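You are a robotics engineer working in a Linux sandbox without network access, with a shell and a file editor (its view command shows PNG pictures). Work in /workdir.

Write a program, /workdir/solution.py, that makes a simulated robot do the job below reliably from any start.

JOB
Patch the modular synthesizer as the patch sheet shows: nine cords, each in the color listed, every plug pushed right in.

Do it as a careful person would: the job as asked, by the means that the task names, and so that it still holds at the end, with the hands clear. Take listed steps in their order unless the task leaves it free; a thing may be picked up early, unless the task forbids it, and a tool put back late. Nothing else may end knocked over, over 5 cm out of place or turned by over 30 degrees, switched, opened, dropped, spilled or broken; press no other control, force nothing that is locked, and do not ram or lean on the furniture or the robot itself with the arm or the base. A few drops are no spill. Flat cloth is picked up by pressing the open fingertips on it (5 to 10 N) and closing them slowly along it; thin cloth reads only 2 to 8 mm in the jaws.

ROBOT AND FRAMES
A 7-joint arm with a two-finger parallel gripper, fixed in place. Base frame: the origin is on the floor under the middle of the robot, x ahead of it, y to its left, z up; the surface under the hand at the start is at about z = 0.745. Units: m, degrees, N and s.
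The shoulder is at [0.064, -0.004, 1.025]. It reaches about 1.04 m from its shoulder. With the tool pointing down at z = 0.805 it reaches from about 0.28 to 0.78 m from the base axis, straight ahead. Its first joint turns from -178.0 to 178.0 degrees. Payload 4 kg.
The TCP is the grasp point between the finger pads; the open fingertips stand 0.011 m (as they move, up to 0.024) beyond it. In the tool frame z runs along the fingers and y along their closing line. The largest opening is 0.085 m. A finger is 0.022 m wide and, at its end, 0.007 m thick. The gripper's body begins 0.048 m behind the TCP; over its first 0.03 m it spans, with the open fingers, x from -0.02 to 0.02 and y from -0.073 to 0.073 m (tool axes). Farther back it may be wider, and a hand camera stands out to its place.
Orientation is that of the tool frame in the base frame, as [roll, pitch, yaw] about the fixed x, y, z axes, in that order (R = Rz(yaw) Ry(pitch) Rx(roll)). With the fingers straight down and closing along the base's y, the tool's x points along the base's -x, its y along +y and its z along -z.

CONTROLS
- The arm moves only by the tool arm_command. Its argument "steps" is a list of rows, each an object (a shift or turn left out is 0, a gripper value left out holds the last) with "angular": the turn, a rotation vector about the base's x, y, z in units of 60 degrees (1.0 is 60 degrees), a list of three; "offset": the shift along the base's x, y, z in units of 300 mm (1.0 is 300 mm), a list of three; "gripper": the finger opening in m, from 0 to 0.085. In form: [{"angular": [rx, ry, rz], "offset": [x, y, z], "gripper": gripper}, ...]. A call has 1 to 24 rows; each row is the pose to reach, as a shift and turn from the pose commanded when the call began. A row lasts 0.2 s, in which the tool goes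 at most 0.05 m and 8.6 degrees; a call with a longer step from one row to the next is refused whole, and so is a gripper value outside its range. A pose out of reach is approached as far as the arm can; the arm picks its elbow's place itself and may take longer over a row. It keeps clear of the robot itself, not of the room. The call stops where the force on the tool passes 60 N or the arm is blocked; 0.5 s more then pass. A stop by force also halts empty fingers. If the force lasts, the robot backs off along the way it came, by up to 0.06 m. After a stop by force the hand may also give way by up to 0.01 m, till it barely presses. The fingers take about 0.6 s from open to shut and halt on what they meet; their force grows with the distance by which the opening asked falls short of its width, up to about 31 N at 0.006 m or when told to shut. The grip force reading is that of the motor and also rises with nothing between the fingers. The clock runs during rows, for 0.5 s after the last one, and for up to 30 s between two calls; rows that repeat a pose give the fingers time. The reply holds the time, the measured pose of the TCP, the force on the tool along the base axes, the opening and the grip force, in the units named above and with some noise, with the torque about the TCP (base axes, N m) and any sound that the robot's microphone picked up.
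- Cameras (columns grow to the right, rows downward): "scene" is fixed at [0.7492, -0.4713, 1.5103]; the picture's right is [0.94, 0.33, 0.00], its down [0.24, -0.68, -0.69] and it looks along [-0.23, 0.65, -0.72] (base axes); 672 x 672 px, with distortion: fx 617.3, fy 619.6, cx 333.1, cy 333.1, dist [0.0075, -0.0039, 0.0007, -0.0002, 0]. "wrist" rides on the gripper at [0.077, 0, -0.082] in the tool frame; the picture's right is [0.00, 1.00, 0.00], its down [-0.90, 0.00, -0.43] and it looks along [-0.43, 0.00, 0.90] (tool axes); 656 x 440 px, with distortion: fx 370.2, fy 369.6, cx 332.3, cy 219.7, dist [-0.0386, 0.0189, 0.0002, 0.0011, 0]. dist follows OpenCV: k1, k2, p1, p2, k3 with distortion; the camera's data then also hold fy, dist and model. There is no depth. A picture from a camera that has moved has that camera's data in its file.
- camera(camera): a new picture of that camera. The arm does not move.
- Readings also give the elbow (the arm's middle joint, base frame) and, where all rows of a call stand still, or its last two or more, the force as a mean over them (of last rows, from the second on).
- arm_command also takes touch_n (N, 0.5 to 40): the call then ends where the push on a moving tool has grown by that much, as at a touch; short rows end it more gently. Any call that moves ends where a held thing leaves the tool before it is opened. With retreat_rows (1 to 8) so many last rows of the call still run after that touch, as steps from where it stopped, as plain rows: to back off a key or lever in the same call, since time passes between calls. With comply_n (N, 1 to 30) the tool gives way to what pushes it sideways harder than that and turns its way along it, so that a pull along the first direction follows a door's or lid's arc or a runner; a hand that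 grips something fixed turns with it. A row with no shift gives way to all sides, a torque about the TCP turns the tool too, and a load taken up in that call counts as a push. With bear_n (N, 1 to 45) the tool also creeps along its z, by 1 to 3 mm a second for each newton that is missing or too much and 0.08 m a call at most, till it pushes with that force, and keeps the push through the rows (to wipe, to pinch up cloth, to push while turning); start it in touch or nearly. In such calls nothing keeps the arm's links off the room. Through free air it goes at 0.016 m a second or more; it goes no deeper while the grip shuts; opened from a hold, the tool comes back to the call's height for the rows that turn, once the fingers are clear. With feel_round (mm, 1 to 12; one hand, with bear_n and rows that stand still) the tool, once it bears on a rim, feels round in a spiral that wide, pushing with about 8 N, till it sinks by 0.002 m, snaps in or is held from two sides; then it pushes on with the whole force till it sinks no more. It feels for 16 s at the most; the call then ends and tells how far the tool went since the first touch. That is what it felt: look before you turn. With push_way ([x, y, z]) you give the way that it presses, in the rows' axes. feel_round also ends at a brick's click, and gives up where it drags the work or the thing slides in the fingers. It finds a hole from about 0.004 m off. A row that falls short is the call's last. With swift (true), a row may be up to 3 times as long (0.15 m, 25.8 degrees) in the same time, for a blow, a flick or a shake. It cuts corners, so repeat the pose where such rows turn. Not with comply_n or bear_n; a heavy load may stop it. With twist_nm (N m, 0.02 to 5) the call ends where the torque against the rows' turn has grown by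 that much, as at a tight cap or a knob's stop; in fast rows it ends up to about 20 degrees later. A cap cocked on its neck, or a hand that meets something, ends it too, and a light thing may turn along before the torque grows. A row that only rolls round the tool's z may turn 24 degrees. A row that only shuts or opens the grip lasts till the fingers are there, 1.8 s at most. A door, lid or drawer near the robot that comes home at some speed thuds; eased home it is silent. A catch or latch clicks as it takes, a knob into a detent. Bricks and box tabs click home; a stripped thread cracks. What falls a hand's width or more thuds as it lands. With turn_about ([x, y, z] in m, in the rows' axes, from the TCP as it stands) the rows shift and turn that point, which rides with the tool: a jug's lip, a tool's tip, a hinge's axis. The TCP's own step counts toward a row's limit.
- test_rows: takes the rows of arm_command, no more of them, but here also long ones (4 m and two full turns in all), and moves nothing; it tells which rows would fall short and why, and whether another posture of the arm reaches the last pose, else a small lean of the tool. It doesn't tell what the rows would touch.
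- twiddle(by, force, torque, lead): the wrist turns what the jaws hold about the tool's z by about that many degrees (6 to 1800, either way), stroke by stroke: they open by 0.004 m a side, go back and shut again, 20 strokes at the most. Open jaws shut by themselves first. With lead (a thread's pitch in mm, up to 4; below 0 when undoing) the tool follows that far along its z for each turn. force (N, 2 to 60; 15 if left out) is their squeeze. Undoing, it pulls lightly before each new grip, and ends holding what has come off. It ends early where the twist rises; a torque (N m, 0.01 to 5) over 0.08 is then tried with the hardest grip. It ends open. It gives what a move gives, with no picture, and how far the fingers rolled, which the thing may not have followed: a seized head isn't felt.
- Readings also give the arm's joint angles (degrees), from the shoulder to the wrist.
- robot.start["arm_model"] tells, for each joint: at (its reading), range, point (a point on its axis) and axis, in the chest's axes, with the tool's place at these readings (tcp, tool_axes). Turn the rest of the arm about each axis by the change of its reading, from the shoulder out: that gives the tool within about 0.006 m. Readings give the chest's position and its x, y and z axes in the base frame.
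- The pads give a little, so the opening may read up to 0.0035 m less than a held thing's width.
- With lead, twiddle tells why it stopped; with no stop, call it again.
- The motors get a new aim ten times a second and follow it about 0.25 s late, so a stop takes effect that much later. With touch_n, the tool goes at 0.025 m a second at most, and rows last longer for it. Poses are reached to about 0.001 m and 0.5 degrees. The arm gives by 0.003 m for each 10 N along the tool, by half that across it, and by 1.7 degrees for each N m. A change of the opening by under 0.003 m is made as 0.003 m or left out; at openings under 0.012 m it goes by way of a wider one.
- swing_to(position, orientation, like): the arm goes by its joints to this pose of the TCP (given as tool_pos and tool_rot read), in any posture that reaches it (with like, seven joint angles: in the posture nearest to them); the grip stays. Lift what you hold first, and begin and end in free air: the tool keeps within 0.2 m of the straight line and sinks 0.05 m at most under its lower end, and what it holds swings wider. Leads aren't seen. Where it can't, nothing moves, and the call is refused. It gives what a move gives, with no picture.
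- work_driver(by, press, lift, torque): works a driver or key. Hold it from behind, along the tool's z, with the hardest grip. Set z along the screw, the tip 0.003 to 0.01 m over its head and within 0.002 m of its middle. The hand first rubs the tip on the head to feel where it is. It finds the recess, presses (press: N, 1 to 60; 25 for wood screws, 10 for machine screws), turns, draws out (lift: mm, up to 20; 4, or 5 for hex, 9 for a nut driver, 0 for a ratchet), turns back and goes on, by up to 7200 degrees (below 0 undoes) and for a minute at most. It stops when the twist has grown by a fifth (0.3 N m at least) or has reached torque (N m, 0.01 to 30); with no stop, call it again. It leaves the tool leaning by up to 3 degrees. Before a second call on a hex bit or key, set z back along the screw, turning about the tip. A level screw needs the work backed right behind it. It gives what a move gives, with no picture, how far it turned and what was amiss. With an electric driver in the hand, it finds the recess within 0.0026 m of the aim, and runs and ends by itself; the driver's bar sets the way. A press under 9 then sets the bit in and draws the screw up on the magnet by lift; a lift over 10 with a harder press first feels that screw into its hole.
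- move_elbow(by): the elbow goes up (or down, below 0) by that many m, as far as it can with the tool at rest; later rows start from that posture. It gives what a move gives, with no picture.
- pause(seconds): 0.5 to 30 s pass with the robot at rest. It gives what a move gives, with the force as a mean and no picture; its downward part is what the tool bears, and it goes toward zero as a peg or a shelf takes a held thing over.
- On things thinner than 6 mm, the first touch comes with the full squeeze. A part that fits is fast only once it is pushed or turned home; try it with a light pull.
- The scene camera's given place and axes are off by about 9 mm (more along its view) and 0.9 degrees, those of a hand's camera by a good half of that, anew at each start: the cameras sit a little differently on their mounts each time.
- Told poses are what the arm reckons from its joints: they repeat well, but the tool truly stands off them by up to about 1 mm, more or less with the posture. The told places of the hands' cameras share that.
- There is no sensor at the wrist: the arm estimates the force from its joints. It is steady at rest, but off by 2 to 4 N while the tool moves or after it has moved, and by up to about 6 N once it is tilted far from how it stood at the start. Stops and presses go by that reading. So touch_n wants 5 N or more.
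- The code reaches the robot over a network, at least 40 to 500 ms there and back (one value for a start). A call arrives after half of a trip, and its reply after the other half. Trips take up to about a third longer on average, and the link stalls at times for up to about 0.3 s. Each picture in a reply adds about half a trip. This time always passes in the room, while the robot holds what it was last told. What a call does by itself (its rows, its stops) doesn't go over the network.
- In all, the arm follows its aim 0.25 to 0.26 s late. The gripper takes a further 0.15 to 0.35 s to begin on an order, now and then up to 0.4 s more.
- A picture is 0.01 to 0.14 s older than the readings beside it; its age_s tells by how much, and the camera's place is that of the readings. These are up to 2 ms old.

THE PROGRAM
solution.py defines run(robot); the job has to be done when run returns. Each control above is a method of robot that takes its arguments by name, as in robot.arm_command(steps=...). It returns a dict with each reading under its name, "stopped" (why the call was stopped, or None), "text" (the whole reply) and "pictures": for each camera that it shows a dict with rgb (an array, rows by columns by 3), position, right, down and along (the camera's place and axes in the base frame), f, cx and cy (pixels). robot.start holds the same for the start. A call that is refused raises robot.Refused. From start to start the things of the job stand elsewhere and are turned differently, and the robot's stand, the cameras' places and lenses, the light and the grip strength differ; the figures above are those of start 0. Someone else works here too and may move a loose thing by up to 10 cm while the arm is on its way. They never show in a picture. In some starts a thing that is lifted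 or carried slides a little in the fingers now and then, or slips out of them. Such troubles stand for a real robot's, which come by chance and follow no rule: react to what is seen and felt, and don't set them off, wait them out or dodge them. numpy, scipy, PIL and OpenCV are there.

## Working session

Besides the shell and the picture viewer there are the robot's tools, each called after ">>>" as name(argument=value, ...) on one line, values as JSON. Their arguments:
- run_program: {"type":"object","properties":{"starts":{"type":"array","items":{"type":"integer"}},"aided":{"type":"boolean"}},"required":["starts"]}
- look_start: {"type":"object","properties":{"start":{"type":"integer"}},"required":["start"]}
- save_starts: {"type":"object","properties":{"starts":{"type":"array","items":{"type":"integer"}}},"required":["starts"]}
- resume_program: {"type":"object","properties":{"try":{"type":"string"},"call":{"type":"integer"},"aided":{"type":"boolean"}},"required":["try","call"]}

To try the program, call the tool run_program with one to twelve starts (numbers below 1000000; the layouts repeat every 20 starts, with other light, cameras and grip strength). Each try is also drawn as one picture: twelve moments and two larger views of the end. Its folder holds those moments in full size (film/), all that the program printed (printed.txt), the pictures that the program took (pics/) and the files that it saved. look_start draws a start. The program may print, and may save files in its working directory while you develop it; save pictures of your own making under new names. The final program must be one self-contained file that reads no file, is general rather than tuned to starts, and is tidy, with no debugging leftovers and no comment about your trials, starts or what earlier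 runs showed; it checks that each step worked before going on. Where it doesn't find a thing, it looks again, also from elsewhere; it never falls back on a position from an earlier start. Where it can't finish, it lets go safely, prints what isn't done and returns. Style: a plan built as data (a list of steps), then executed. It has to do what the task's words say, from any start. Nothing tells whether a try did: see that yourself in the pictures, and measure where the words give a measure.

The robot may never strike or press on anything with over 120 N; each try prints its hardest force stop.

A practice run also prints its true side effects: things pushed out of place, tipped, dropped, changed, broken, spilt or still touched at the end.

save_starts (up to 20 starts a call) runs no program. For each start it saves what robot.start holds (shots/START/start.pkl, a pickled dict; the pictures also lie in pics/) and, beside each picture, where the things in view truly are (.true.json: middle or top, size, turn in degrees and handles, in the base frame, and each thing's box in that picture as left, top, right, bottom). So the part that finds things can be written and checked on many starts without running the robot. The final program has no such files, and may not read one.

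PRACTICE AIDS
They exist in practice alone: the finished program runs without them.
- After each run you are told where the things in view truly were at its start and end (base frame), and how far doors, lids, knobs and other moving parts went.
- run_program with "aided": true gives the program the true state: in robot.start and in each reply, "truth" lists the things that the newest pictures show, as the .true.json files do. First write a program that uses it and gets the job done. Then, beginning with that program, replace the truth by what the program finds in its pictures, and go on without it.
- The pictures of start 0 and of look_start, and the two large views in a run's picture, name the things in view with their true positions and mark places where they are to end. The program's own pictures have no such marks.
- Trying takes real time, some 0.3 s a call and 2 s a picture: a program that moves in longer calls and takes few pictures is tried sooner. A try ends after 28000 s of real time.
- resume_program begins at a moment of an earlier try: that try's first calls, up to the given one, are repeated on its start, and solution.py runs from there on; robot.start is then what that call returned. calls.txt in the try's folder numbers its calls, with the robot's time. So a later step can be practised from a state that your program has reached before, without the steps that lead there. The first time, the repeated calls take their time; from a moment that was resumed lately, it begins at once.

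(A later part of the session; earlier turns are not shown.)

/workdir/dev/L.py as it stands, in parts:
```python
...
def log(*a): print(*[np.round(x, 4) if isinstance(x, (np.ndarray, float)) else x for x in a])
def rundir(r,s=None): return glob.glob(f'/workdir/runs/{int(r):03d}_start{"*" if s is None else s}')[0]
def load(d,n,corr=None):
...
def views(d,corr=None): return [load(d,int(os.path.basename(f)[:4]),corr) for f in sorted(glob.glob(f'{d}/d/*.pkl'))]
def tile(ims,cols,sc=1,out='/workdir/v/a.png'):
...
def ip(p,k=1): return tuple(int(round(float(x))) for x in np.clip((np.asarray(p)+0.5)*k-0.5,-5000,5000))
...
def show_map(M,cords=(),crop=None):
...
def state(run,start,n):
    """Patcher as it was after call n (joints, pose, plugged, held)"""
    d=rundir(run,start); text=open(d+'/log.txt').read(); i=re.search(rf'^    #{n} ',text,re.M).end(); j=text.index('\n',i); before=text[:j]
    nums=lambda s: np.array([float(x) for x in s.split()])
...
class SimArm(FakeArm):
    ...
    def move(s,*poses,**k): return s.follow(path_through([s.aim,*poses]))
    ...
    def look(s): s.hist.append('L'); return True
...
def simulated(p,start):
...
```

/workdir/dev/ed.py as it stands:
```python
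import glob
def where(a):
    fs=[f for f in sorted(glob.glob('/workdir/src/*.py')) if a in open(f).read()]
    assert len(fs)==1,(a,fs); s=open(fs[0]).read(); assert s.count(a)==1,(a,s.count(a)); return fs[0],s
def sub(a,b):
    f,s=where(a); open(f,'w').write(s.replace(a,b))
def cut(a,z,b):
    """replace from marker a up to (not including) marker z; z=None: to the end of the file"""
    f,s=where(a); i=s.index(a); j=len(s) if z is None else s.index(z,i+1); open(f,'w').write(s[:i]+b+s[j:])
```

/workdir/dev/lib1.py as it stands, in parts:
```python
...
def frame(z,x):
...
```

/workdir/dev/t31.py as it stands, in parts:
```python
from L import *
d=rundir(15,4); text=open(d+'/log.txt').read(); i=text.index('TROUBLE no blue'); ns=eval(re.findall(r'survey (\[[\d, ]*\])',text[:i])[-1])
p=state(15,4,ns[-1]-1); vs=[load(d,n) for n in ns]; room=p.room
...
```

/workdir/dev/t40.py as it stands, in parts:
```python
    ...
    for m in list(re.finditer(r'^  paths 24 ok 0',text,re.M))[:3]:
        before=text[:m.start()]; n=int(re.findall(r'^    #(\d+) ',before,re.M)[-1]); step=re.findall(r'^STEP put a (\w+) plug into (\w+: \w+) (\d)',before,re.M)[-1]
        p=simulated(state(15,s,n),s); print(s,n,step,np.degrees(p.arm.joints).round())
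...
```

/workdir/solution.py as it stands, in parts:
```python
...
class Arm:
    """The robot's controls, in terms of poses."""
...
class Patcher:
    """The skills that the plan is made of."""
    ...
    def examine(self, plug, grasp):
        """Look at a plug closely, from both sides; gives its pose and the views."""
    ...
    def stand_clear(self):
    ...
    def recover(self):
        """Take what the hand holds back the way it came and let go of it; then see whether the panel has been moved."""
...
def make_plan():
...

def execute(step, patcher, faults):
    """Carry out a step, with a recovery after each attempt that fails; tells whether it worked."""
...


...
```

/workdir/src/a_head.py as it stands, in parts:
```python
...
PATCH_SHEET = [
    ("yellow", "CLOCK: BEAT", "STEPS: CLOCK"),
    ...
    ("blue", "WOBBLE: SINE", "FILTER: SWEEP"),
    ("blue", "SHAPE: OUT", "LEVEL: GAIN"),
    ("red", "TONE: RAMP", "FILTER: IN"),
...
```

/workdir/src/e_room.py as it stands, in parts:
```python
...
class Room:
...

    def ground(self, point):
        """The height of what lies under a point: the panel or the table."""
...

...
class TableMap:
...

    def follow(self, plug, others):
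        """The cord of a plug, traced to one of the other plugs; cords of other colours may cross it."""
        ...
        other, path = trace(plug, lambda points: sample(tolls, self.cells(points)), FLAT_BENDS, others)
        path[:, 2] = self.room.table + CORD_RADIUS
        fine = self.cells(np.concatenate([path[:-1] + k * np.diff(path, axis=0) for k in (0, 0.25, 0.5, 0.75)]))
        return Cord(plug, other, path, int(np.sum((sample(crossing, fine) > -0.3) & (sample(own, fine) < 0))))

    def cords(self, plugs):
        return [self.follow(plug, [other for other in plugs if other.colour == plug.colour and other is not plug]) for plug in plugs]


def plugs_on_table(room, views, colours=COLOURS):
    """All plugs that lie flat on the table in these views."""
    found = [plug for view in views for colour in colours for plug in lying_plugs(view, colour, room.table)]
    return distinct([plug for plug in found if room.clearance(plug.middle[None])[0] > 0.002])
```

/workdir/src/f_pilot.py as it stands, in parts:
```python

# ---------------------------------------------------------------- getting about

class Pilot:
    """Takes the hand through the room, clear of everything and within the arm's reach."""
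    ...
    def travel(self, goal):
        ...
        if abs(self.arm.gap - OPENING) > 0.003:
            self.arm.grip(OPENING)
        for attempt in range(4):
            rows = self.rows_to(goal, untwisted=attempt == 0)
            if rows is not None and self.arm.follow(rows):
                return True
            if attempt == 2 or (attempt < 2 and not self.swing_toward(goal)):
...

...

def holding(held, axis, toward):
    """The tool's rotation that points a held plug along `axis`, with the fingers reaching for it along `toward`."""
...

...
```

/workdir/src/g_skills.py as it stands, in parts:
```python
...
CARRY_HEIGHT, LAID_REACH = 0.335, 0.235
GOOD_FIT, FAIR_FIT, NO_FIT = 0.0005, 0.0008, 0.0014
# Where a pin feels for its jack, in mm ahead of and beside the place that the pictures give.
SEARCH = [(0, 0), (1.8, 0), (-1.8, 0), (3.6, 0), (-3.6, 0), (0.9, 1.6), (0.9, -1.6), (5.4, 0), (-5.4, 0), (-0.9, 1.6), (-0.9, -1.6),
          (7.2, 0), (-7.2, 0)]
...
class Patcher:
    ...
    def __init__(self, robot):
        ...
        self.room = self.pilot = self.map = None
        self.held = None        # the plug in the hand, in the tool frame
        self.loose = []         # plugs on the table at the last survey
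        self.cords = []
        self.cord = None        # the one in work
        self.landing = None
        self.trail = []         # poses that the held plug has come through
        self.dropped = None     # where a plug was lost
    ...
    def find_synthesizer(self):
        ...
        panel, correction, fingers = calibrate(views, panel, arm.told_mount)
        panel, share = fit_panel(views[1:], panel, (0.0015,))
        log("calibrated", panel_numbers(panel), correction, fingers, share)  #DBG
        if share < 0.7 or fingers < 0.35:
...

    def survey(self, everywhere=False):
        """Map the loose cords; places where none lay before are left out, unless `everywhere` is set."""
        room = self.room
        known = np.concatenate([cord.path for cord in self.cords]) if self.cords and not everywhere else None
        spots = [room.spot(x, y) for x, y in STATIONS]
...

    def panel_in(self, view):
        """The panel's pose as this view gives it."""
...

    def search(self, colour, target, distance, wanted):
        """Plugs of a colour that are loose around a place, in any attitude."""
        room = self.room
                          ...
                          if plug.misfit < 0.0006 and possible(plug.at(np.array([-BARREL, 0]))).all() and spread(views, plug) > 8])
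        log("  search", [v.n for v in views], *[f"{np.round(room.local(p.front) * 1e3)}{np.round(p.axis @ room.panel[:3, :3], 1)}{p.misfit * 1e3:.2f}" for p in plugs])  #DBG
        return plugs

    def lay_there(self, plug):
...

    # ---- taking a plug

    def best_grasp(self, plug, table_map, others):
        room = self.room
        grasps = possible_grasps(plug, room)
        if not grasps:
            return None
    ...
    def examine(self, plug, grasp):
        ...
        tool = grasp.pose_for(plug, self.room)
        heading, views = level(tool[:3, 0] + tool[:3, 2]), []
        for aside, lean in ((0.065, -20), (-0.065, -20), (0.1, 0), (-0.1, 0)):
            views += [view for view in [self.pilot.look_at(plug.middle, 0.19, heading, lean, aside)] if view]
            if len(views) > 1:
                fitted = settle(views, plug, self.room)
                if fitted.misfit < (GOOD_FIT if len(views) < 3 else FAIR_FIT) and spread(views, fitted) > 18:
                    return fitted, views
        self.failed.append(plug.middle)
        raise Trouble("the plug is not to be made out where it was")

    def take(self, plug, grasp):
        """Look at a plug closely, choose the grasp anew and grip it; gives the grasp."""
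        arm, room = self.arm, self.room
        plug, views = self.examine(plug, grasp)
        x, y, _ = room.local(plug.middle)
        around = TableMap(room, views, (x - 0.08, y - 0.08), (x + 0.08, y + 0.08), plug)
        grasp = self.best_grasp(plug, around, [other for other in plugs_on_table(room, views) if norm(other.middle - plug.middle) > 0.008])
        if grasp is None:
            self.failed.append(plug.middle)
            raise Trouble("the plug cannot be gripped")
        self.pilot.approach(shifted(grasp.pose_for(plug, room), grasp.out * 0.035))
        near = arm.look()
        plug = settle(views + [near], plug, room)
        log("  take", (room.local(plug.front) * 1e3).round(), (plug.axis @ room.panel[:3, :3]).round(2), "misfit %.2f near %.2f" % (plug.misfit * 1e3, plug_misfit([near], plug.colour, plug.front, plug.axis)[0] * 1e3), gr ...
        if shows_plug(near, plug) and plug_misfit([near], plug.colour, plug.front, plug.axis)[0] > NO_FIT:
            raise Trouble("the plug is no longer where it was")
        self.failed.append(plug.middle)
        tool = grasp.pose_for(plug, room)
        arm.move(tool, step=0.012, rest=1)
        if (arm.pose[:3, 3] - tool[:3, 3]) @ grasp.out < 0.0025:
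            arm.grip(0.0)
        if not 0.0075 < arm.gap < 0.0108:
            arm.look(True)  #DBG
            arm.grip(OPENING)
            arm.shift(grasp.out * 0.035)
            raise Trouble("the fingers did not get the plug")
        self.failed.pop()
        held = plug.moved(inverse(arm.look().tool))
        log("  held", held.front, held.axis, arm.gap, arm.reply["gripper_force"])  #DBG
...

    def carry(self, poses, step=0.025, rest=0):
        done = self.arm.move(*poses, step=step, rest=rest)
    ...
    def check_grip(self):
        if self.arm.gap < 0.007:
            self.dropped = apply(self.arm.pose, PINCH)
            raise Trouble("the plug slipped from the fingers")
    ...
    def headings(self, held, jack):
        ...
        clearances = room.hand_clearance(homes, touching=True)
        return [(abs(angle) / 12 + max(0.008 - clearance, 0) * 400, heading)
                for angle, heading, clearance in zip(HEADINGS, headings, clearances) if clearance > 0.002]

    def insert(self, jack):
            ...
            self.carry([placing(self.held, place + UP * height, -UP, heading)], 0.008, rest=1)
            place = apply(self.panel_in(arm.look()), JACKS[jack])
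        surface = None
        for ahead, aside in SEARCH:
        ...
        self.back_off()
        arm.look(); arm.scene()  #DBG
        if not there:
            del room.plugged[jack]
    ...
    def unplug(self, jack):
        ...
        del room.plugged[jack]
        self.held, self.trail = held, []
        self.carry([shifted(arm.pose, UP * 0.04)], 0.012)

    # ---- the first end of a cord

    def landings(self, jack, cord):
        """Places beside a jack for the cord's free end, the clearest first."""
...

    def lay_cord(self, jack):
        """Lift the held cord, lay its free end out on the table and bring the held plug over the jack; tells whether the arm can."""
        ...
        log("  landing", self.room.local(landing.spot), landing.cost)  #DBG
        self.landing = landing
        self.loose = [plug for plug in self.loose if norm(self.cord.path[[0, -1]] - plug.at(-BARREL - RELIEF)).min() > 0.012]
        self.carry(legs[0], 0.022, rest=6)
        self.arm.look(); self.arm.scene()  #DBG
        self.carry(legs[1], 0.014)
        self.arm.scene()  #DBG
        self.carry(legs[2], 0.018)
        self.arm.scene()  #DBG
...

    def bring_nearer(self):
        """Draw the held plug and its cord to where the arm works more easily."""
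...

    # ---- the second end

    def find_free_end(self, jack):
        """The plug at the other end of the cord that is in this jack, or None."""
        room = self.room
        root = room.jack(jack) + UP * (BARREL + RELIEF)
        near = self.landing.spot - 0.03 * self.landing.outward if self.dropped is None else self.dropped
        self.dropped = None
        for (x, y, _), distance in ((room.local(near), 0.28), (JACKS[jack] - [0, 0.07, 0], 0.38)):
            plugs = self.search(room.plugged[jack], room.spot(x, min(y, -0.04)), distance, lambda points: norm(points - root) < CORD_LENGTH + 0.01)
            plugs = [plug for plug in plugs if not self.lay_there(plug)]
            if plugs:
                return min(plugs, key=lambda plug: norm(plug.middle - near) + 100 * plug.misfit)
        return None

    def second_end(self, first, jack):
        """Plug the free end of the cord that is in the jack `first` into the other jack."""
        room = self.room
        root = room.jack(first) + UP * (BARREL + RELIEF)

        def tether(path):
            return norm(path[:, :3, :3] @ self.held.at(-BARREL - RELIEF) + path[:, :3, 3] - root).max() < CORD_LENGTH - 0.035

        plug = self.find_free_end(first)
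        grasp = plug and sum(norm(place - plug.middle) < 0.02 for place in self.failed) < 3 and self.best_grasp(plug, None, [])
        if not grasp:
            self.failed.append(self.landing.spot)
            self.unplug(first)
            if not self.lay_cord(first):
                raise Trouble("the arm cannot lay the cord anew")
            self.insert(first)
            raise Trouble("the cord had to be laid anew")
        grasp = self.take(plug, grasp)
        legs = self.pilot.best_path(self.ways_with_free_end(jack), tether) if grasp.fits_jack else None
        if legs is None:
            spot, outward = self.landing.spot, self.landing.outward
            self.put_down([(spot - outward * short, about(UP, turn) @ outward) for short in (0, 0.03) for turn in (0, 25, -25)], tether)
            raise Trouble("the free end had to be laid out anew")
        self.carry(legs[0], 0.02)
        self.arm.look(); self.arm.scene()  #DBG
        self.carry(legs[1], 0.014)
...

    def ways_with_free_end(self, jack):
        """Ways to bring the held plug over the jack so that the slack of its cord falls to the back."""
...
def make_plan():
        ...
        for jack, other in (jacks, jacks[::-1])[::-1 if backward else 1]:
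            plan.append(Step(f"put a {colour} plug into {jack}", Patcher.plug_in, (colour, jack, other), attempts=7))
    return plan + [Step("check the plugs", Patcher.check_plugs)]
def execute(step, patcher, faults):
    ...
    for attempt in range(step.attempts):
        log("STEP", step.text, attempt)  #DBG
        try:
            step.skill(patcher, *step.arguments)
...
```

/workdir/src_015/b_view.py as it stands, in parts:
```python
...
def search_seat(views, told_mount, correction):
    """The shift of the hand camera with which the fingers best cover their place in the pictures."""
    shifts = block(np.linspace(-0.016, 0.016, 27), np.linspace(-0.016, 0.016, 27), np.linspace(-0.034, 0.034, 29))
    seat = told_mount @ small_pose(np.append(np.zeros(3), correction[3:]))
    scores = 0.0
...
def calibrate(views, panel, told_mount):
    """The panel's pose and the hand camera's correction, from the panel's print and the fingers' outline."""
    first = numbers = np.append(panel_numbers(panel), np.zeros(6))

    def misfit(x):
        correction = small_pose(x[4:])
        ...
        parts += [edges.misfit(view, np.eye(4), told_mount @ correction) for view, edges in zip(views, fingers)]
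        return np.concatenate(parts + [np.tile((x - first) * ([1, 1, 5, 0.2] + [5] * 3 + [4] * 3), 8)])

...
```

```bash
cd /workdir; rm -rf src_016; cp -r src src_016; cd dev; cat > p17.py <<'EOF'
from ed import *
# ---- calibration
sub('''    shifts = block(np.linspace(-0.016, 0.016, 27), np.linspace(-0.016, 0.016, 27), np.linspace(-0.034, 0.034, 29))
''','''    shifts = block(np.linspace(-0.016, 0.016, 27), np.linspace(-0.016, 0.016, 27), correction[2] + np.linspace(-0.008, 0.008, 9))
''')
sub('''    first = numbers = np.append(panel_numbers(panel), np.zeros(6))
''','''    first = numbers = np.append(panel_numbers(panel), np.zeros(6))
    first[2] = TABLE_Z + CASE_HEIGHT
''')
sub("([1, 1, 5, 0.2] + [5] * 3 + [4] * 3)","([1, 1, 100, 0.2] + [5] * 3 + [4] * 3)")
sub('''        panel, share = fit_panel(views[1:], panel, (0.0015,))
''','''        share = np.median([fit_panel([view], panel, (0.003, 0.0015))[1] for view in views[1:]])
''')
# ---- room
sub('''    def ground(self, point):''','''    def in_sight(self, eye, point):
        """Whether nothing of the synthesizer stands before a point."""
        return self.clearance(point + np.outer(np.linspace(0, 0.12, 25), unit(eye - point))).min() > 0.002

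    def ground(self, point):''')
cut('''    found = [plug for view in views for colour in colours for plug in lying_plugs''','''

# ---------------------------------------------------------------- getting about''','''    return distinct([plug for view in views for colour in colours for plug in lying_plugs(view, colour, room.table)
                     if room.in_sight(view.place, plug.middle)])
''') if False else None
sub('''    found = [plug for view in views for colour in colours for plug in lying_plugs(view, colour, room.table)]
    return distinct([plug for plug in found if room.clearance(plug.middle[None])[0] > 0.002])
''','''    return distinct([plug for view in views for colour in colours for plug in lying_plugs(view, colour, room.table)
                     if room.in_sight(view.place, plug.middle)])
''')
sub('''    def follow(self, plug, others):''','''    def room_left(self, cord):
        """For each cell, how far it is from all loose things but this cord."""
        taken = self.taken.copy()
        if cord is not None:
            self.draw(taken, cord.path, 0, 12)
            for plug in (cord.plug, cord.other or cord.plug):
                self.draw(taken, plug.at(np.array([-0.034, 0])), 0, 14)
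        return cv2.distanceTransform(1 - taken, cv2.DIST_L2, 3) / 1000

    def crowding(self, room_left, spot, direction):
        """From 0 to 1, how much a plug that is laid at this spot would have around it."""
        bed = spot + np.outer(np.linspace(-0.04, 0.03, 8), direction)
        return np.mean(np.maximum(1 - sample(room_left, self.cells(bed)) / 0.03, 0))

    def leads(self, colour):
        """Straight pieces of the leads of a colour, each as the plug that would lie there."""
        depth = self.depth[colour]
        cells = np.column_stack(np.nonzero((depth > 1.0) & (depth > cv2.dilate(depth, disc(1)) - 0.3))[::-1])
        pieces = []
        for cell in cells:
            near = cells[norm(cells - cell) < 11]
            _, sizes, (way, _) = np.linalg.svd(np.vstack([near, cell]) - near.mean(0), full_matrices=False)
            middle = apply(self.frame, np.append(self.low + cell / 1000, CORD_RADIUS - CASE_HEIGHT))
            straight = sizes[1] < 0.18 * sizes[0] and np.ptp(near @ way) > 18 and depth[near[:, 1], near[:, 0]].max() < 3
            if straight and all(norm(piece.middle - middle) > 0.012 for piece in pieces):
                axis = self.frame[:3, :2] @ way
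                pieces.append(Plug(colour, middle + axis * BARREL / 2, axis))
        return pieces

    def follow(self, plug, others):''')
sub('''def holding(held, axis, toward):''','''def lead_grasps():
    """Grasps of a lead that lies on the table, with the hand leaning either way along it."""
    return [Grasp(UP, slant, camera, 0, abs(slant - 90) / 20)
            for slant, camera in ((90, 1), (90, -1), (72, -1), (108, 1), (58, -1), (122, 1))]


def holding(held, axis, toward):''')
EOF
python3 p17.py; python3 t33.py
```

```text
4 (1, 6, 8, 10, 12) [ 0.6788  0.343   0.7847 -0.8629] 1.0
    6 [ 0.6788  0.343   0.7847 -0.8629] 1.0
    8 [ 0.6797  0.3431  0.7849 -0.8616] 1.0
    10 [ 0.6796  0.3439  0.7846 -0.8627] 0.995475113122172
    12 [ 0.6789  0.3428  0.7847 -0.8629] 1.0
[ 0.6766  0.345   0.7954 -0.863 ] [-0.0037  0.0004 -0.011   0.0002  0.0018  0.0004] 0.7105263157894737 [np.float64(1.0), np.float64(1.0), np.float64(0.99), np.float64(1.0)]
    6 [0.0651 0.099  0.5152 0.2235] 0.9983552631578947
    8 [-0.274   0.3115  0.4258  1.1249] 1.0
    10 [-0.0362 -0.1636  0.088   0.0526] 0.9931818181818182
    12 [ 0.0625 -0.0256 -0.1588  0.1488] 1.0
7 [1, 4, 6, 8, 10] [ 0.5875  0.3756  0.7838 -0.7982] 0.9917763157894737
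    4 [ 0.5875  0.3756  0.7838 -0.7982] 0.9901315789473685
    6 [ 0.5881  0.3778  0.784  -0.7978] 0.948051948051948
    8 [ 0.587   0.374   0.7819 -0.7989] 0.9977426636568849
    10 [ 0.5863  0.3748  0.7817 -0.7981] 0.9936974789915967
[ 0.5892  0.3766  0.7942 -0.8069] [ 0.0004 -0.0045 -0.012  -0.0071 -0.0013  0.0081] 0.8055555555555556 [np.float64(0.99), np.float64(1.0), np.float64(0.96), np.float64(0.99)]
    4 [-0.0313 -0.3181  0.9116  0.3463] 0.9901315789473685
    6 [-0.6588  0.6869  1.5189  0.9261] 0.9974226804123711
    8 [-0.3154  0.4412 -0.5399 -0.0844] 0.9667405764966741
    10 [ 0.1423  0.2095 -1.0132  0.2804] 0.9771309771309772
```

```bash
cd /workdir/dev; cat > p18.py <<'EOF'
from ed import *
sub('''GOOD_FIT, FAIR_FIT, NO_FIT = 0.0005, 0.0008, 0.0014
''','''GOOD_FIT, FAIR_FIT, NO_FIT = 0.0005, 0.0008, 0.0014
HOPELESS = 16   # the cost from which a grasp of a plug is not worth trying
''')
sub('''        self.held = None        # the plug in the hand, in the tool frame
''','''        self.held = None        # the plug in the hand, in the tool frame
        self.width = 0.0        # the opening at which it was gripped
''')
sub('''        self.landing = None
''','''        self.free_ends = {}     # for a jack, where the other end of its cord was last
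''')
cut('''    def panel_in(self, view):''','''    def search(self''','''    def refit_panel(self, views):
        """The panel's pose as these views give it, and how well they agree with it; a small move of the case is followed."""
        room, fits = self.room, []
        for reaches in ((), (0.006,), (0.012, 0.006)):
            fits.append(fit_panel(views, room.panel, reaches + (0.003, 0.0015)))
            if fits[-1][1] > 0.8:
                break
        panel, share = max(fits, key=lambda fit: fit[1])
        log("  panel moved", (panel[:3, 3] - room.panel[:3, 3]) * 1e3, len(fits), share)  #DBG
        if share > 0.6 and norm(panel[:2, 3] - room.panel[:2, 3]) > 0.002:
            room.panel = shifted(panel, UP * (room.panel[2, 3] - panel[2, 3]))
        return panel, share

    def sight_jack(self, jack):
        """Where a jack is, by a new view."""
        panel, share = self.refit_panel([self.arm.look()])
        if share < 0.4:
            raise Trouble("the panel is not where it was")
        return apply(panel, JACKS[jack])

    def follow_panel(self, views):
        """Find the panel anew if it has been moved."""
        if views and self.refit_panel(views)[1] < 0.5:
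            panel, share = max((find_panel(view) for view in views), key=lambda fit: fit[1])
            log("PANEL anew", share, None if panel is None else panel_numbers(panel))  #DBG
            if share > 0.6:
                self.room.panel = fit_panel(views, panel, (0.003, 0.0015))[0]

''')
sub("place = apply(self.panel_in(arm.look()), JACKS[jack])\n        surface","place = self.sight_jack(jack)\n        surface")
sub("place = apply(self.panel_in(arm.look()), JACKS[jack])\n        arm.move(placing","place = self.sight_jack(jack)\n        arm.move(placing")
sub('''        """Plugs of a colour that are loose around a place, in any attitude."""''','''        """Plugs of a colour that are loose around a place, in any attitude, and the views that show them."""''')
sub('''[:3, :3], 1)}{p.misfit * 1e3:.2f}" for p in plugs])  #DBG
        return plugs
''','''[:3, :3], 1)}{p.misfit * 1e3:.2f}" for p in plugs])  #DBG
        return plugs, views
''')
sub('''    # ---- taking a plug

    def best_grasp(self, plug, table_map, others):
        room = self.room
        grasps = possible_grasps(plug, room)
''','''    def may_be_tied(self, point, colour):
        """Whether a point is within the reach of a cord of this colour that has just one end plugged in."""
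        plugged = self.room.plugged
        roots = [a if a in plugged else b for own, a, b in PATCH_SHEET if own == colour and (a in plugged) != (b in plugged)]
        return any(norm(self.room.jack(root) - point) < CORD_LENGTH + 0.03 for root in roots)

    def failures_at(self, point, reach):
        return sum(norm(place - point) < reach for place in self.failed)

    # ---- taking a plug

    def best_grasp(self, plug, table_map=None, others=(), grasps=None):
        """The cheapest grasp that the arm reaches and that keeps the hand clear, or None."""
        room = self.room
        grasps = grasps or possible_grasps(plug, room)
''')
cut('''        heading, views = level(tool[:3, 0] + tool[:3, 2]), []''','''        self.failed.append(plug.middle)
        raise Trouble("the plug is not to be made''','''        heading, views = level(tool[:3, 0] + tool[:3, 2]), []

        def suits(tool):
            eye = apply(tool, CAMERA_MOUNT[:3, 3])
            sides = np.cross([eye] + [view.place for view in views] - plug.middle, plug.axis)
            return (np.all(angle_between(sides[0], sides[1:]) > 17) and self.room.in_sight(eye, plug.middle)
                    and self.arm.would_show(tool, plug.at(np.array([-0.036, -0.012, 0.004]))))

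        for aside, lean in ((0.065, -20), (-0.065, -20), (0, -20), (0.12, 0), (-0.12, 0), (0.04, 15), (-0.04, 15)):
            view = self.pilot.look_at(plug.middle, 0.19, heading, lean, aside, suits) if len(views) < 4 else None
            views += [view] if view else []
            if view and len(views) > 1:
                fitted = settle(views, plug, self.room)
                if fitted.misfit < (GOOD_FIT if len(views) < 3 else FAIR_FIT) and spread(views, fitted) > 16:
                    return fitted, views
''')
cut('''        if grasp is None:
            self.failed.append(plug.middle)
            raise Trouble("the plug cannot be gripped")''','''    def carry(self''','''        self.failed.append(plug.middle)
        if grasp is None:
            raise Trouble("the plug cannot be gripped")
        self.pilot.approach(shifted(grasp.pose_for(plug, room), grasp.out * 0.035))
        near = arm.look()
        plug = settle(views + [near], plug, room)
        log("  take", (room.local(plug.front) * 1e3).round(), (plug.axis @ room.panel[:3, :3]).round(2), "misfit %.2f near %.2f" % (plug.misfit * 1e3, plug_misfit([near], plug.colour, plug.front, plug.axis)[0] * 1e3), grasp.slant, grasp.camera, grasp.out.round(2), grasp.cost)  #DBG
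        if shows_plug(near, plug) and plug_misfit([near], plug.colour, plug.front, plug.axis)[0] > NO_FIT:
            raise Trouble("the plug is no longer where it was")
        self.pick_up(plug, grasp.pose_for(plug, room), grasp.out, 0.0075, 0.0108)
        self.failed.pop()
        return grasp

    def pick_up(self, plug, tool, out, thinnest, thickest):
        """Go in to the tool pose from `out`, close the fingers, check the width of what they hold and lift it."""
        arm = self.arm
        arm.move(tool, step=0.012, rest=1)
        if (arm.pose[:3, 3] - tool[:3, 3]) @ out < 0.0025:
            arm.grip(0.0)
        if not thinnest < arm.gap < thickest:
            arm.look(True)  #DBG
            arm.grip(OPENING)
            arm.shift(out * 0.035)
            raise Trouble("the fingers did not get hold")
        held = plug.moved(inverse(arm.look().tool))
        log("  held", held.front, held.axis, arm.gap, arm.reply["gripper_force"])  #DBG
        self.held, self.width = Plug(plug.colour, held.front * [1, 0, 1], unit(held.axis * [1, 0, 1])), arm.gap
        self.trail = [shifted(arm.aim, UP * 0.004)]
        self.carry([shifted(arm.aim, unit(out + UP) * 0.04)], 0.015)

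''')
sub('''        if self.arm.gap < 0.007:
            self.dropped''','''        if self.arm.gap < max(self.width - 0.0022, 0.001):
            self.dropped''')
sub('''        arm.grip(OPENING)
        self.held = None
        arm.shift(UP * 0.05, step=0.02)
''','''        arm.grip(OPENING)
        self.held, place = None, apply(arm.pose, PINCH)
        arm.shift(UP * 0.05, step=0.02)
        return place
''')
sub('''        self.held, self.trail = held, []
        self.carry([shifted(arm.pose, UP * 0.04)], 0.012)
''','''        self.held, self.width, self.trail = held, arm.gap, []
        self.carry([shifted(arm.pose, UP * 0.02), shifted(arm.pose, UP * 0.03 - heading * 0.09)], 0.012)
''')
cut('''    def landings(self, jack, cord):''','''    def lay_cord(self''','''    def spot_cost(self, room_left, spot, direction):
        """How much may go wrong in taking up a plug that has been laid at this spot."""
        far = max(norm((spot - self.arm.kinematics.shoulder)[:2]) - 0.6, 0)
        return 6 * self.map.crowding(room_left, spot, direction) + 25 * far + 3 * self.failures_at(spot, 0.05)

    def landings(self, jack, cord):
        """Places beside a jack for the cord's free end, the clearest first."""
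        room, room_left = self.room, self.map.room_left(cord)
        x, y, _ = JACKS[jack]
        landings = []
        for side, (front, cost) in itertools.product((-1, 1), ((-0.16, 0), (-0.18, 0.7), (-0.14, 1.0), (-0.12, 1.0))):
            spot = room.spot(x + side * np.sqrt(LAID_REACH ** 2 - (front - y) ** 2), front)
            outward = level(spot - room.jack(jack))
            if front < -0.13 or abs(room.local(spot)[0]) > CASE_HIGH[0] + 0.09:
                landings.append(Landing(spot, outward, cost + self.spot_cost(room_left, spot, outward)))
        return sorted(landings, key=lambda landing: landing.cost)

    def cord_cost(self, cord):
        """How much may go wrong in lifting this cord off the table."""
        crossings = sum(norm(cord.path[:, None] - other.path).min() < 0.004 for other in self.cords
                        if other.plug.colour == cord.plug.colour and other.plug is not cord.plug and other.plug is not cord.other)
        x, y, _ = self.room.local(cord.path.mean(0))
        return 6 * min(cord.covered, 2) + 2 * crossings + 9 * (cord.other is None) + 8 * min(abs(x), 0.4) + 4 * max(y + 0.2, 0)

    def choose_cord(self, colour, jack):
        """The cord of this colour that is best to take, and how to grip its plug; or None twice."""
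        choices = []
        for cord in self.cords:
            if cord.plug.colour == colour and (cord.other or not self.may_be_tied(cord.plug.middle, colour)):
                grasp = self.best_grasp(cord.plug, self.map, self.loose)
                cost = (grasp.cost if grasp else np.inf) + 7 * self.failures_at(cord.plug.middle, 0.015)
                log("   cord", self.room.local(cord.plug.middle)[:2], cost, self.cord_cost(cord))  #DBG
                if cost < HOPELESS:
                    choices.append((cost + self.cord_cost(cord) + self.landings(jack, cord)[0].cost, cord, grasp))
        log("  choices", [round(float(c[0]), 1) for c in choices])  #DBG
        return min(choices, key=lambda choice: choice[0], default=(0, None, None))[1:]

    def first_end(self, colour, jack):
        """Take a cord of this colour off the table and plug it into the jack."""
        cord, grasp = self.find_dropped_cord(colour)
        for everywhere in (False, True)[self.dropped is not None or not self.cords:]:
            self.survey(everywhere)
            if cord is None:
                cord, grasp = self.choose_cord(colour, jack)
            if cord is not None:
                break
        self.cord, self.dropped = cord, None
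        if cord is None:
            self.take_by_lead(colour)
        if cord is None or not (self.take(cord.plug, grasp).fits_jack and self.lay_cord(jack)):
            self.lay_clear()
            raise Trouble("a cord had to be laid clear first")
        self.insert(jack)

    def find_dropped_cord(self, colour):
        """A cord that was lost over the synthesizer, and how to grip it; or None twice."""
        if self.dropped is None or self.room.local(self.dropped)[1] < -0.2:
            return None, None
        x, y, _ = self.room.local(self.dropped)
        plugs, _ = self.search(colour, self.room.spot(x, min(y, -0.08)), 0.36, lambda points: norm(points - self.dropped) < 0.45)
        choices = [(Cord(plug, None, plug.at(np.array([-0.04, 0]))), self.best_grasp(plug)) for plug in plugs
                   if not (self.lay_there(plug) or self.may_be_tied(plug.middle, colour) or self.failures_at(plug.middle, 0.015) > 1)]
        return min((choice for choice in choices if choice[1]), key=lambda choice: choice[1].cost, default=(None, None))

    def choose_lead(self, colour):
        """The piece of a lead that is best to grip, best of all a little behind a plug, and how; or None twice."""
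        ends = np.array([plug.middle for plug in self.loose if plug.colour == colour] + [np.zeros(3)])
        jacks = np.array([self.room.jack(name) for name in self.room.plugged] + [np.zeros(3)])
        pieces = [(25 * min(abs(norm(ends - piece.middle).min() - 0.055), 0.12) + 7 * self.failures_at(piece.middle, 0.03)
                   + 60 * max(0.15 - norm(jacks - piece.middle).min(), 0), piece)
                  for piece in self.map.leads(colour) if not self.may_be_tied(piece.middle, colour)]
        best = (HOPELESS, None, None)
        for cost, piece in sorted(pieces, key=lambda item: item[0]):
            grasp = self.best_grasp(piece, self.map, self.loose, lead_grasps()) if cost < best[0] else None
            if grasp and cost + grasp.cost < best[0]:
                best = (cost + grasp.cost, piece, grasp)
        log("  leads", len(pieces), best[0], best[1] and self.room.local(best[1].middle), best[2])  #DBG
        return best[1:]

    def take_by_lead(self, colour):
        """Grip a cord by its lead, where none of its plugs can be taken."""
        room = self.room
        piece, grasp = self.choose_lead(colour)
        if piece is None:
            self.dropped = room.spot(0, -0.05)
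            raise Trouble(f"no {colour} cord can be taken")
        self.failed.append(piece.middle)
        self.pilot.approach(shifted(grasp.pose_for(piece, room), UP * 0.05))
        x, y, _ = room.local(piece.middle)
        pieces = TableMap(room, [self.arm.look()], (x - 0.025, y - 0.025), (x + 0.025, y + 0.025)).leads(colour, 0.001)
        seen = min(pieces, key=lambda other: norm(other.middle - piece.middle), default=None)
        if seen is None or norm(seen.middle - piece.middle) > 0.008:
            raise Trouble("the lead is no longer where it was")
        log("  lead moved", (seen.middle - piece.middle) * 1e3)  #DBG
        piece = piece.moved(pose(seen.middle - piece.middle))
        self.pick_up(piece, shifted(grasp.pose_for(piece, room), -UP * 0.001), UP, 0.0015, 0.006)

    def lay_clear(self):
        """Draw the held cord past the case to a clear place where the arm works easily."""
        room, plug = self.room, self.held.moved(self.arm.aim)
        room_left, start = self.map.room_left(self.cord), room.spot(*room.local(plug.middle)[:2])
        places = []
        for x, y in itertools.product(np.linspace(-0.36, 0.36, 19), (-0.14, -0.165, -0.19)):
            spot = room.spot(x, y)
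            clearances = room.clearance(np.linspace(start, spot, 30))
            if norm(spot - start) > 0.08 and clearances.min() > min(0.025, clearances[0] - 0.003):
                for turn in (0, 35, -35):
                    axis = about(UP, turn) @ level(spot - start)
                    laid = Plug(plug.colour, spot - PIN * axis + UP * BARREL_RADIUS, axis)
                    near = room.hand_clearance([Grasp(UP, 68, 1, 0).pose_for(laid, room)], touching=True)[0]
                    cost = self.spot_cost(room_left, spot, axis) + 8 * abs(norm(spot - start) - 0.18) + abs(turn) / 35 + 500 * max(0.008 - near, 0)
                    places.append((cost, spot, axis))
        places = [place[1:] for place in sorted(places, key=lambda place: place[0])[:10]]
        log("  clear", [(room.local(spot)[:2] * 1e3).round().tolist() for spot, _ in places])  #DBG
        self.put_down(places if self.cord else [(spot, level(plug.axis)) for spot, _ in places[:5]] + places)

''')
sub('''        self.landing = landing
''','''        self.free_ends[jack] = landing.spot - 0.03 * landing.outward
''')
cut('''    def bring_nearer(self):''','''    def ways_with_free_end''','''    # ---- the second end

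    def find_free_end(self, jack):
        """The plug at the other end of the cord that is in this jack, or None."""
        room, colour = self.room, self.room.plugged[jack]
        root = room.jack(jack) + UP * (BARREL + RELIEF)
        near, self.dropped = self.free_ends.get(jack, root) if self.dropped is None else self.dropped, None
        last = list(room.plugged.values()).count(colour) == 2 * [line[0] for line in PATCH_SHEET].count(colour) - 1
        plugs, seen = [], []

        def likeliest(candidates):
            return min(candidates, key=lambda plug: norm(plug.middle - near) + 200 * plug.misfit + 0.3 * self.lay_there(plug), default=None)

        for (x, y, _), distance in ((room.local(near), 0.28), (JACKS[jack] - [0, 0.07, 0], 0.38), (room.local(near), 0.2)):
            found, views = self.search(colour, room.spot(x, min(y, -0.04)), distance, lambda points: norm(points - root) < CORD_LENGTH + 0.01)
            plugs, seen = distinct(plugs + found), seen + views
            sure = [plug for plug in plugs if last or (views and leads_onto_panel(views, plug, room))]
            log("  sure", [(room.local(p.front) * 1e3).round().tolist() for p in sure])  #DBG
            if sure:
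                return likeliest(sure)
            new = [plug for plug in plugs if not self.lay_there(plug)]
            if new and distance > 0.3:
                whole = [cord.plug for cord in TableMap(room, seen).cords(plugs_on_table(room, seen, [colour])) if cord.other]
                new = [plug for plug in new if all(norm(plug.middle - other.middle) > 0.008 for other in whole)]
            if len(seen) > 3 and len(new) == 1 and norm(new[0].middle - near) < 0.12:
                return new[0]
        return None

    def second_end(self, first, jack):
        """Plug the free end of the cord that is in the jack `first` into the other jack."""
        room = self.room
        root = room.jack(first) + UP * (BARREL + RELIEF)

        def tether(path):
            return norm(path[:, :3, :3] @ self.held.at(-BARREL - RELIEF) + path[:, :3, 3] - root).max() < CORD_LENGTH - 0.035

        plug = self.find_free_end(first)
        grasp = plug and self.failures_at(plug.middle, 0.02) < 3 and self.best_grasp(plug)
        if not grasp:
            self.failed.append(self.free_ends.get(first, root))
            self.unplug(first)
            if not self.lay_cord(first):
                raise Trouble("the arm cannot lay the cord anew")
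            self.insert(first)
            raise Trouble("the cord had to be laid anew")
        self.free_ends[first] = plug.middle
        grasp = self.take(plug, grasp)
        legs = self.pilot.best_path(self.ways_with_free_end(jack), tether) if grasp.fits_jack else None
        if legs is None:
            landings = sorted(self.landings(first, self.cord), key=lambda landing: landing.cost + 10 * norm(landing.spot - plug.middle))
            self.free_ends[first] = self.put_down([(landing.spot - landing.outward * short, about(UP, turn) @ landing.outward)
                                                   for landing in landings[:2] for short in (0, 0.03) for turn in (0, 25, -25)], tether)
            self.failed.append(plug.middle)
            raise Trouble("the free end had to be laid out anew")
        self.carry(legs[0], 0.02)
        self.carry(legs[1], 0.014)
        self.arm.scene()  #DBG
        self.insert(jack)

''')
sub('''    def leads(self, colour):
        """Straight pieces of the leads of a colour, each as the plug that would lie there."""''','''    def leads(self, colour, spacing=0.012):
        """Straight pieces of the leads of a colour, each as the plug that would lie there."""''')
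sub("norm(piece.middle - middle) > 0.012 for piece in pieces","norm(piece.middle - middle) > spacing for piece in pieces")
sub('''    def survey(self, everywhere=False):''','''    def survey(self, everywhere):''')
sub("if self.cords and not everywhere else None","if not everywhere else None") if False else None
sub('''        self.carry(legs[0], 0.022, rest=6)
        self.arm.look(); self.arm.scene()  #DBG
        self.carry(legs[1], 0.014)
        self.arm.scene()  #DBG
''','''        self.carry(legs[0], 0.022, rest=6)
        self.arm.scene()  #DBG
        self.carry(legs[1], 0.014)
''')
sub('''        arm.look(); arm.scene()  #DBG
        if not there''','''        arm.scene()  #DBG
        if not there''')
sub("attempts=7","attempts=8")
sub('''        log("STEP", step.text, attempt)  #DBG
''','''        if time.time() - patcher.arm.began > 3900: return False  #DBG
        log("STEP", step.text, attempt)  #DBG
''')
sub('''        return [(abs(angle) / 12 + max(0.008 - clearance, 0) * 400, heading)
                for angle, heading, clearance in zip(HEADINGS, headings, clearances) if clearance > 0.002]
''','''        return [(abs(angle) / 12 + max(0.008 - clearance, 0) * 400, heading)
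                for angle, heading, clearance in zip(HEADINGS, headings, clearances) if clearance > 0.002]
''')
EOF
python3 p18.py; cat > t41.py <<'EOF'
from L import *
ims=[]
for s,key,col in ((4,'TROUBLE no blue','blue'),(0,'TROUBLE the fingers did not',None)):
    d=rundir(15,s); text=open(d+'/log.txt').read(); i=text.index(key); ns=eval(re.findall(r'survey (\[[\d, ]*\])',text[:i])[-1])
    col=re.findall(r'^STEP put a (\w+) plug into (\w+: \w+) (\d)',text[:i],re.M)[-1][0]
    p=simulated(state(15,s,ns[-1]-1),s); vs=[load(d,n) for n in ns]; room=p.room
    p.map=M=TableMap(room,vs); p.loose=plugs_on_table(room,vs); p.cords=cords=M.cords(p.loose); p.cord=None
    print(p.choose_cord(col,'SHAPE: OUT')[1])
    t=time.time(); piece,g=p.choose_lead(col); print(time.time()-t)
    im=show_map(M,cords)[::-1].copy()
    for q in M.leads(col): M.draw(im,q.at(np.array([-0.016,-0.008])),(255,0,255),2)
    if piece:
        cv2.circle(im,ip(M.cells(piece.middle)),10,(0,255,0),2)
        print(p.pilot.travel(shifted(g.pose_for(piece,room),UP*.04)),p.arm.hist)
        p.held=piece.moved(inverse(g.pose_for(piece,room))); p.width=.003; p.trail=[]; p.arm.grip=lambda g:None; p.arm.shift=lambda *a,**k:None
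        t=time.time(); p.lay_clear(); print(time.time()-t); cv2.circle(im,ip(M.cells(apply(p.arm.pose,PINCH))),10,(0,255,255),2)
    ims.append(im[::-1])
tile(ims,1,0.8)
EOF
python3 t41.py
```

```text
   cord [-0.2995  0.0297] inf 4.1023
   cord [-0.3043  0.0654] inf 4.096
  choices []
None
  leads 23 3.325 [-0.412   0.012  -0.0488] Grasp(out=array([0., 0., 1.]), slant=122, camera=1, slide=0, cost=np.float64(1.8518753938081098))
0.4866523742675781
  swings 32.0 2
True ['S', 'S', 'r14']
  clear [[-320.0, -140.0], [-360.0, -165.0], [-360.0, -140.0], [-320.0, -165.0], [-280.0, -140.0], [-360.0, -190.0], [-280.0, -165.0], [-320.0, -190.0], [-240.0, -140.0], [-280.0, -190.0]]
  paths 90 ok 30 best margin 9.978
  path 0 1.7407 9.978 18.9507
0.2546229362487793
   cord [ 0.2732 -0.1785] 18.4 2.9806
   cord [ 0.2705 -0.1648] 25.45 2.9792
  choices []
None
  leads 5 0.4239 [ 0.31   -0.188  -0.0488] Grasp(out=array([0., 0., 1.]), slant=90, camera=1, slide=0, cost=np.float64(0.0))
0.030745744705200195
True ['r24']
  clear [[120.0, -190.0], [120.0, -165.0], [120.0, -140.0], [160.0, -165.0], [160.0, -190.0], [160.0, -140.0], [80.0, -190.0], [80.0, -165.0], [80.0, -140.0], [200.0, -190.0]]
  paths 90 ok 45 best margin 30.2833
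  path 0 0.4 30.2833 10.2047
0.2954239845275879
```

View /workdir/v/a.png

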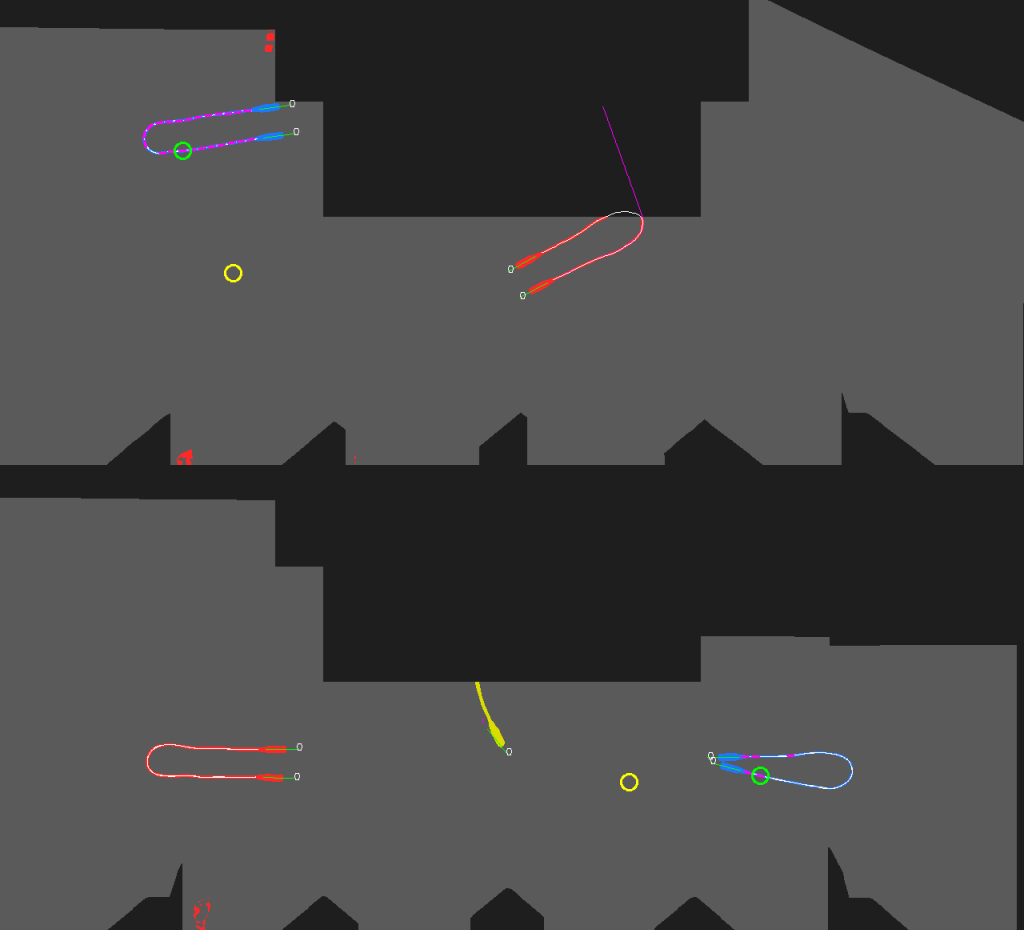

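```bash
cd /workdir/dev; cat > p19.py <<'EOF'
from ed import *
sub('''        path[:, 2] = self.room.table + CORD_RADIUS
''','''        path[:, 2] = self.room.table + CORD_RADIUS
        if other is None:
            path = path[:max(2, np.argmin(np.append(sample(self.seen.astype(np.float32), self.cells(path)) > 0.5, False)))]
''')
sub('''        return [self.follow(plug, [other for other in plugs if other.colour == plug.colour and other is not plug]) for plug in plugs]
''','''        """The cord of each plug; one that is lost on the way may still be traced from its other end."""
        cords = [self.follow(plug, [other for other in plugs if other.colour == plug.colour and other is not plug]) for plug in plugs]
        backward = {id(cord.other): Cord(cord.other, cord.plug, cord.path[::-1], cord.covered) for cord in cords if cord.other}
        return [cord if cord.other else backward.get(id(cord.plug), cord) for cord in cords]
''')
sub("np.nonzero((depth > 1.0) & (depth > cv2.dilate(depth","np.nonzero((depth > 0.5) & (depth > cv2.dilate(depth")
EOF
python3 p19.py; cat > t42.py <<'EOF'
from L import *
import sys
for s in map(int,sys.argv[1:]):
    d=rundir(15,s); text=open(d+'/log.txt').read(); row=[]
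    for m in list(re.finditer(r'^survey (\[[\d, ]*\]) (.*)',text,re.M))[:10:2]:
        ns=eval(m[1]); old=eval(m[2]); room=state(15,s,ns[-1]-1).room; vs=[load(d,n) for n in ns]
        M=TableMap(room,vs); pl=plugs_on_table(room,vs); cs=M.cords(pl)
        row.append('%d/%d>%d/%d c%d>%d'%(sum(o[3] for o in old),len(old),sum(c.other is not None for c in cs),len(cs),sum(o[4]>0 for o in old),sum(c.covered>0 for c in cs)))
    print(s,' | '.join(row),flush=True)
EOF
(python3 t42.py 0 2 3 4 & python3 t42.py 5 7 12 14; wait); python3 t41.py | grep leads
```

```text
5 16/18>16/18 c2>2 | 12/14>12/14 c2>2 | 10/12>10/12 c0>0 | 6/8>6/8 c0>0 | 2/5>2/5 c3>3
0 18/18>18/18 c0>3 | 14/14>14/14 c0>1 | 10/10>10/10 c0>0 | 8/8>8/8 c0>0 | 4/5>4/5 c0>0
2 18/18>18/18 c0>0 | 14/14>14/14 c0>0 | 10/10>10/10 c0>0 | 6/13>6/13 c0>0 | 2/8>2/8 c0>0
7 14/18>14/18 c4>4 | 10/14>10/14 c4>4 | 8/10>8/10 c4>4 | 4/9>4/9 c5>5 | 2/8>2/8 c5>4
3 18/18>18/18 c0>1 | 14/14>14/14 c0>1 | 10/10>10/10 c0>0 | 6/6>6/6 c0>0 | 2/2>2/2 c0>0
12 18/18>18/18 c0>0 | 14/14>14/14 c0>0 | 10/10>10/10 c0>0 | 7/8>6/8 c0>0 | 6/8>6/8 c0>0
4 17/18>18/18 c0>1 | 13/14>14/14 c0>0 | 9/10>10/10 c0>0 | 7/8>8/8 c2>2 | 3/4>4/4 c0>0
14 18/18>18/18 c5>5 | 16/16>16/16 c5>4 | 12/12>12/12 c3>5 | 8/8>8/8 c2>2 | 6/6>6/6 c0>0
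  leads 23 3.1758 [-0.416   0.011  -0.0488] Grasp(out=array([0., 0., 1.]), slant=122, camera=1, slide=0, cost=np.float64(1.6))
  leads 23 0.0122 [ 0.326  -0.192  -0.0488] Grasp(out=array([0., 0., 1.]), slant=90, camera=1, slide=0, cost=np.float64(0.0))
```

```bash
cd /workdir/dev; cat > p20.py <<'EOF'
from ed import *
cut('''def execute(step, patcher, faults):''',None,'''def execute(step, patcher):
    """Carry out a step, with a recovery after each attempt that fails; tells whether it worked."""
    for attempt in range(step.attempts):
        if time.time() - patcher.arm.began > 3900: return False  #DBG
        log("STEP", step.text, attempt)  #DBG
        try:
            step.skill(patcher, *step.arguments)
            return True
        except Exception as fault:
            print(f"{step.text}: {fault}")
            log("TROUBLE", fault, "" if isinstance(fault, Trouble) else "CRASH " + __import__("traceback").format_exc()); patcher.arm.scene()  #DBG
        try:
            patcher.recover()
        except Exception as fault:
            print(f"recovery: {fault}")
            log("TROUBLE recovery", fault, "" if isinstance(fault, Trouble) else "CRASH " + __import__("traceback").format_exc())  #DBG
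    return False


def run(robot):
    patcher = Patcher(robot)
    first, *work = make_plan()
    undone = [first] + work
    if execute(first, patcher):
        for _ in range(2):
            undone = [step for step in work if not execute(step, patcher)]
            if not undone:
                break
        patcher.stand_clear()
    print("not done: " + "; ".join(step.text for step in undone) if undone else "all nine cords are patched")
''')
EOF
python3 p20.py; cd ..; cat src/*.py > solution.py; python3 -m pyflakes solution.py 2>&1 | head; grep -n "self.landing\b\|panel_in\|bring_nearer" solution.py; cd dev; cat > t43.py <<'EOF'
from L import *
# replay find_free_end and examine on recorded views
s=3; d=rundir(15,s); text=open(d+'/log.txt').read()
m=list(re.finditer(r'^  search (\[[\d, ]*\])(.*)',text,re.M))[1]; ns=eval(m[1])
p=simulated(state(15,s,ns[0]-1),s); p.free_ends={}; vs=[load(d,n) for n in ns]*3
la=p.pilot.look_at; p.pilot.look_at=lambda *a,**k: vs.pop(0)
jack=list(p.room.plugged)[-1]; plug=p.find_free_end(jack); print(jack,plug)
g=p.best_grasp(plug); print(g)
p.pilot.look_at=la; v=load(d,ns[0]); p.arm.view=v; p.arm.would_show=lambda t,q: Arm.would_show(p.arm,t,q)
ex=eval(re.search(r'free fit (\[[\d, ]*\])',text[m.end():])[1]); ev=[load(d,n) for n in ex]
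p.arm.look=lambda: (print('look at',(p.arm.aim[:3,3]-ev[0].tool[:3,3]).round(3)),ev.pop(0))[1]
print(p.examine(plug,g)[0])
EOF
python3 t43.py
```

```text
python3.13: No module named pyflakes
  search [87, 89, 91] [-231. -193.  -42.][ 0.9 -0.4  0.2]0.30 [ -57. -100.  -39.][ 0.2 -0.6 -0.8]0.31 [-245. -226.  -42.][ 0.9 -0.3  0.2]0.32
  sure [[-57.0, -100.0, -39.0]]
CLOCK: BEAT Plug(colour='yellow', front=array([ 0.2449, -0.4513,  0.7568]), axis=array([-0.5018,  0.2819, -0.8177]), misfit=0.0003073131498108269)
Grasp(out=array([-0.6601,  0.486 ,  0.5727]), slant=68, camera=1, slide=0, cost=np.float64(0.0))
look at [-0. -0.  0.]
look at [-0.  0.  0.]
  free fit [93, 95] gaps [ 0.5  7.8 27. ] tilt -53.4 misfit 0.26 spread 83
Plug(colour='yellow', front=array([ 0.245 , -0.451 ,  0.7569]), axis=array([-0.5186,  0.287 , -0.8054]), misfit=0.0002709230405332527)
```

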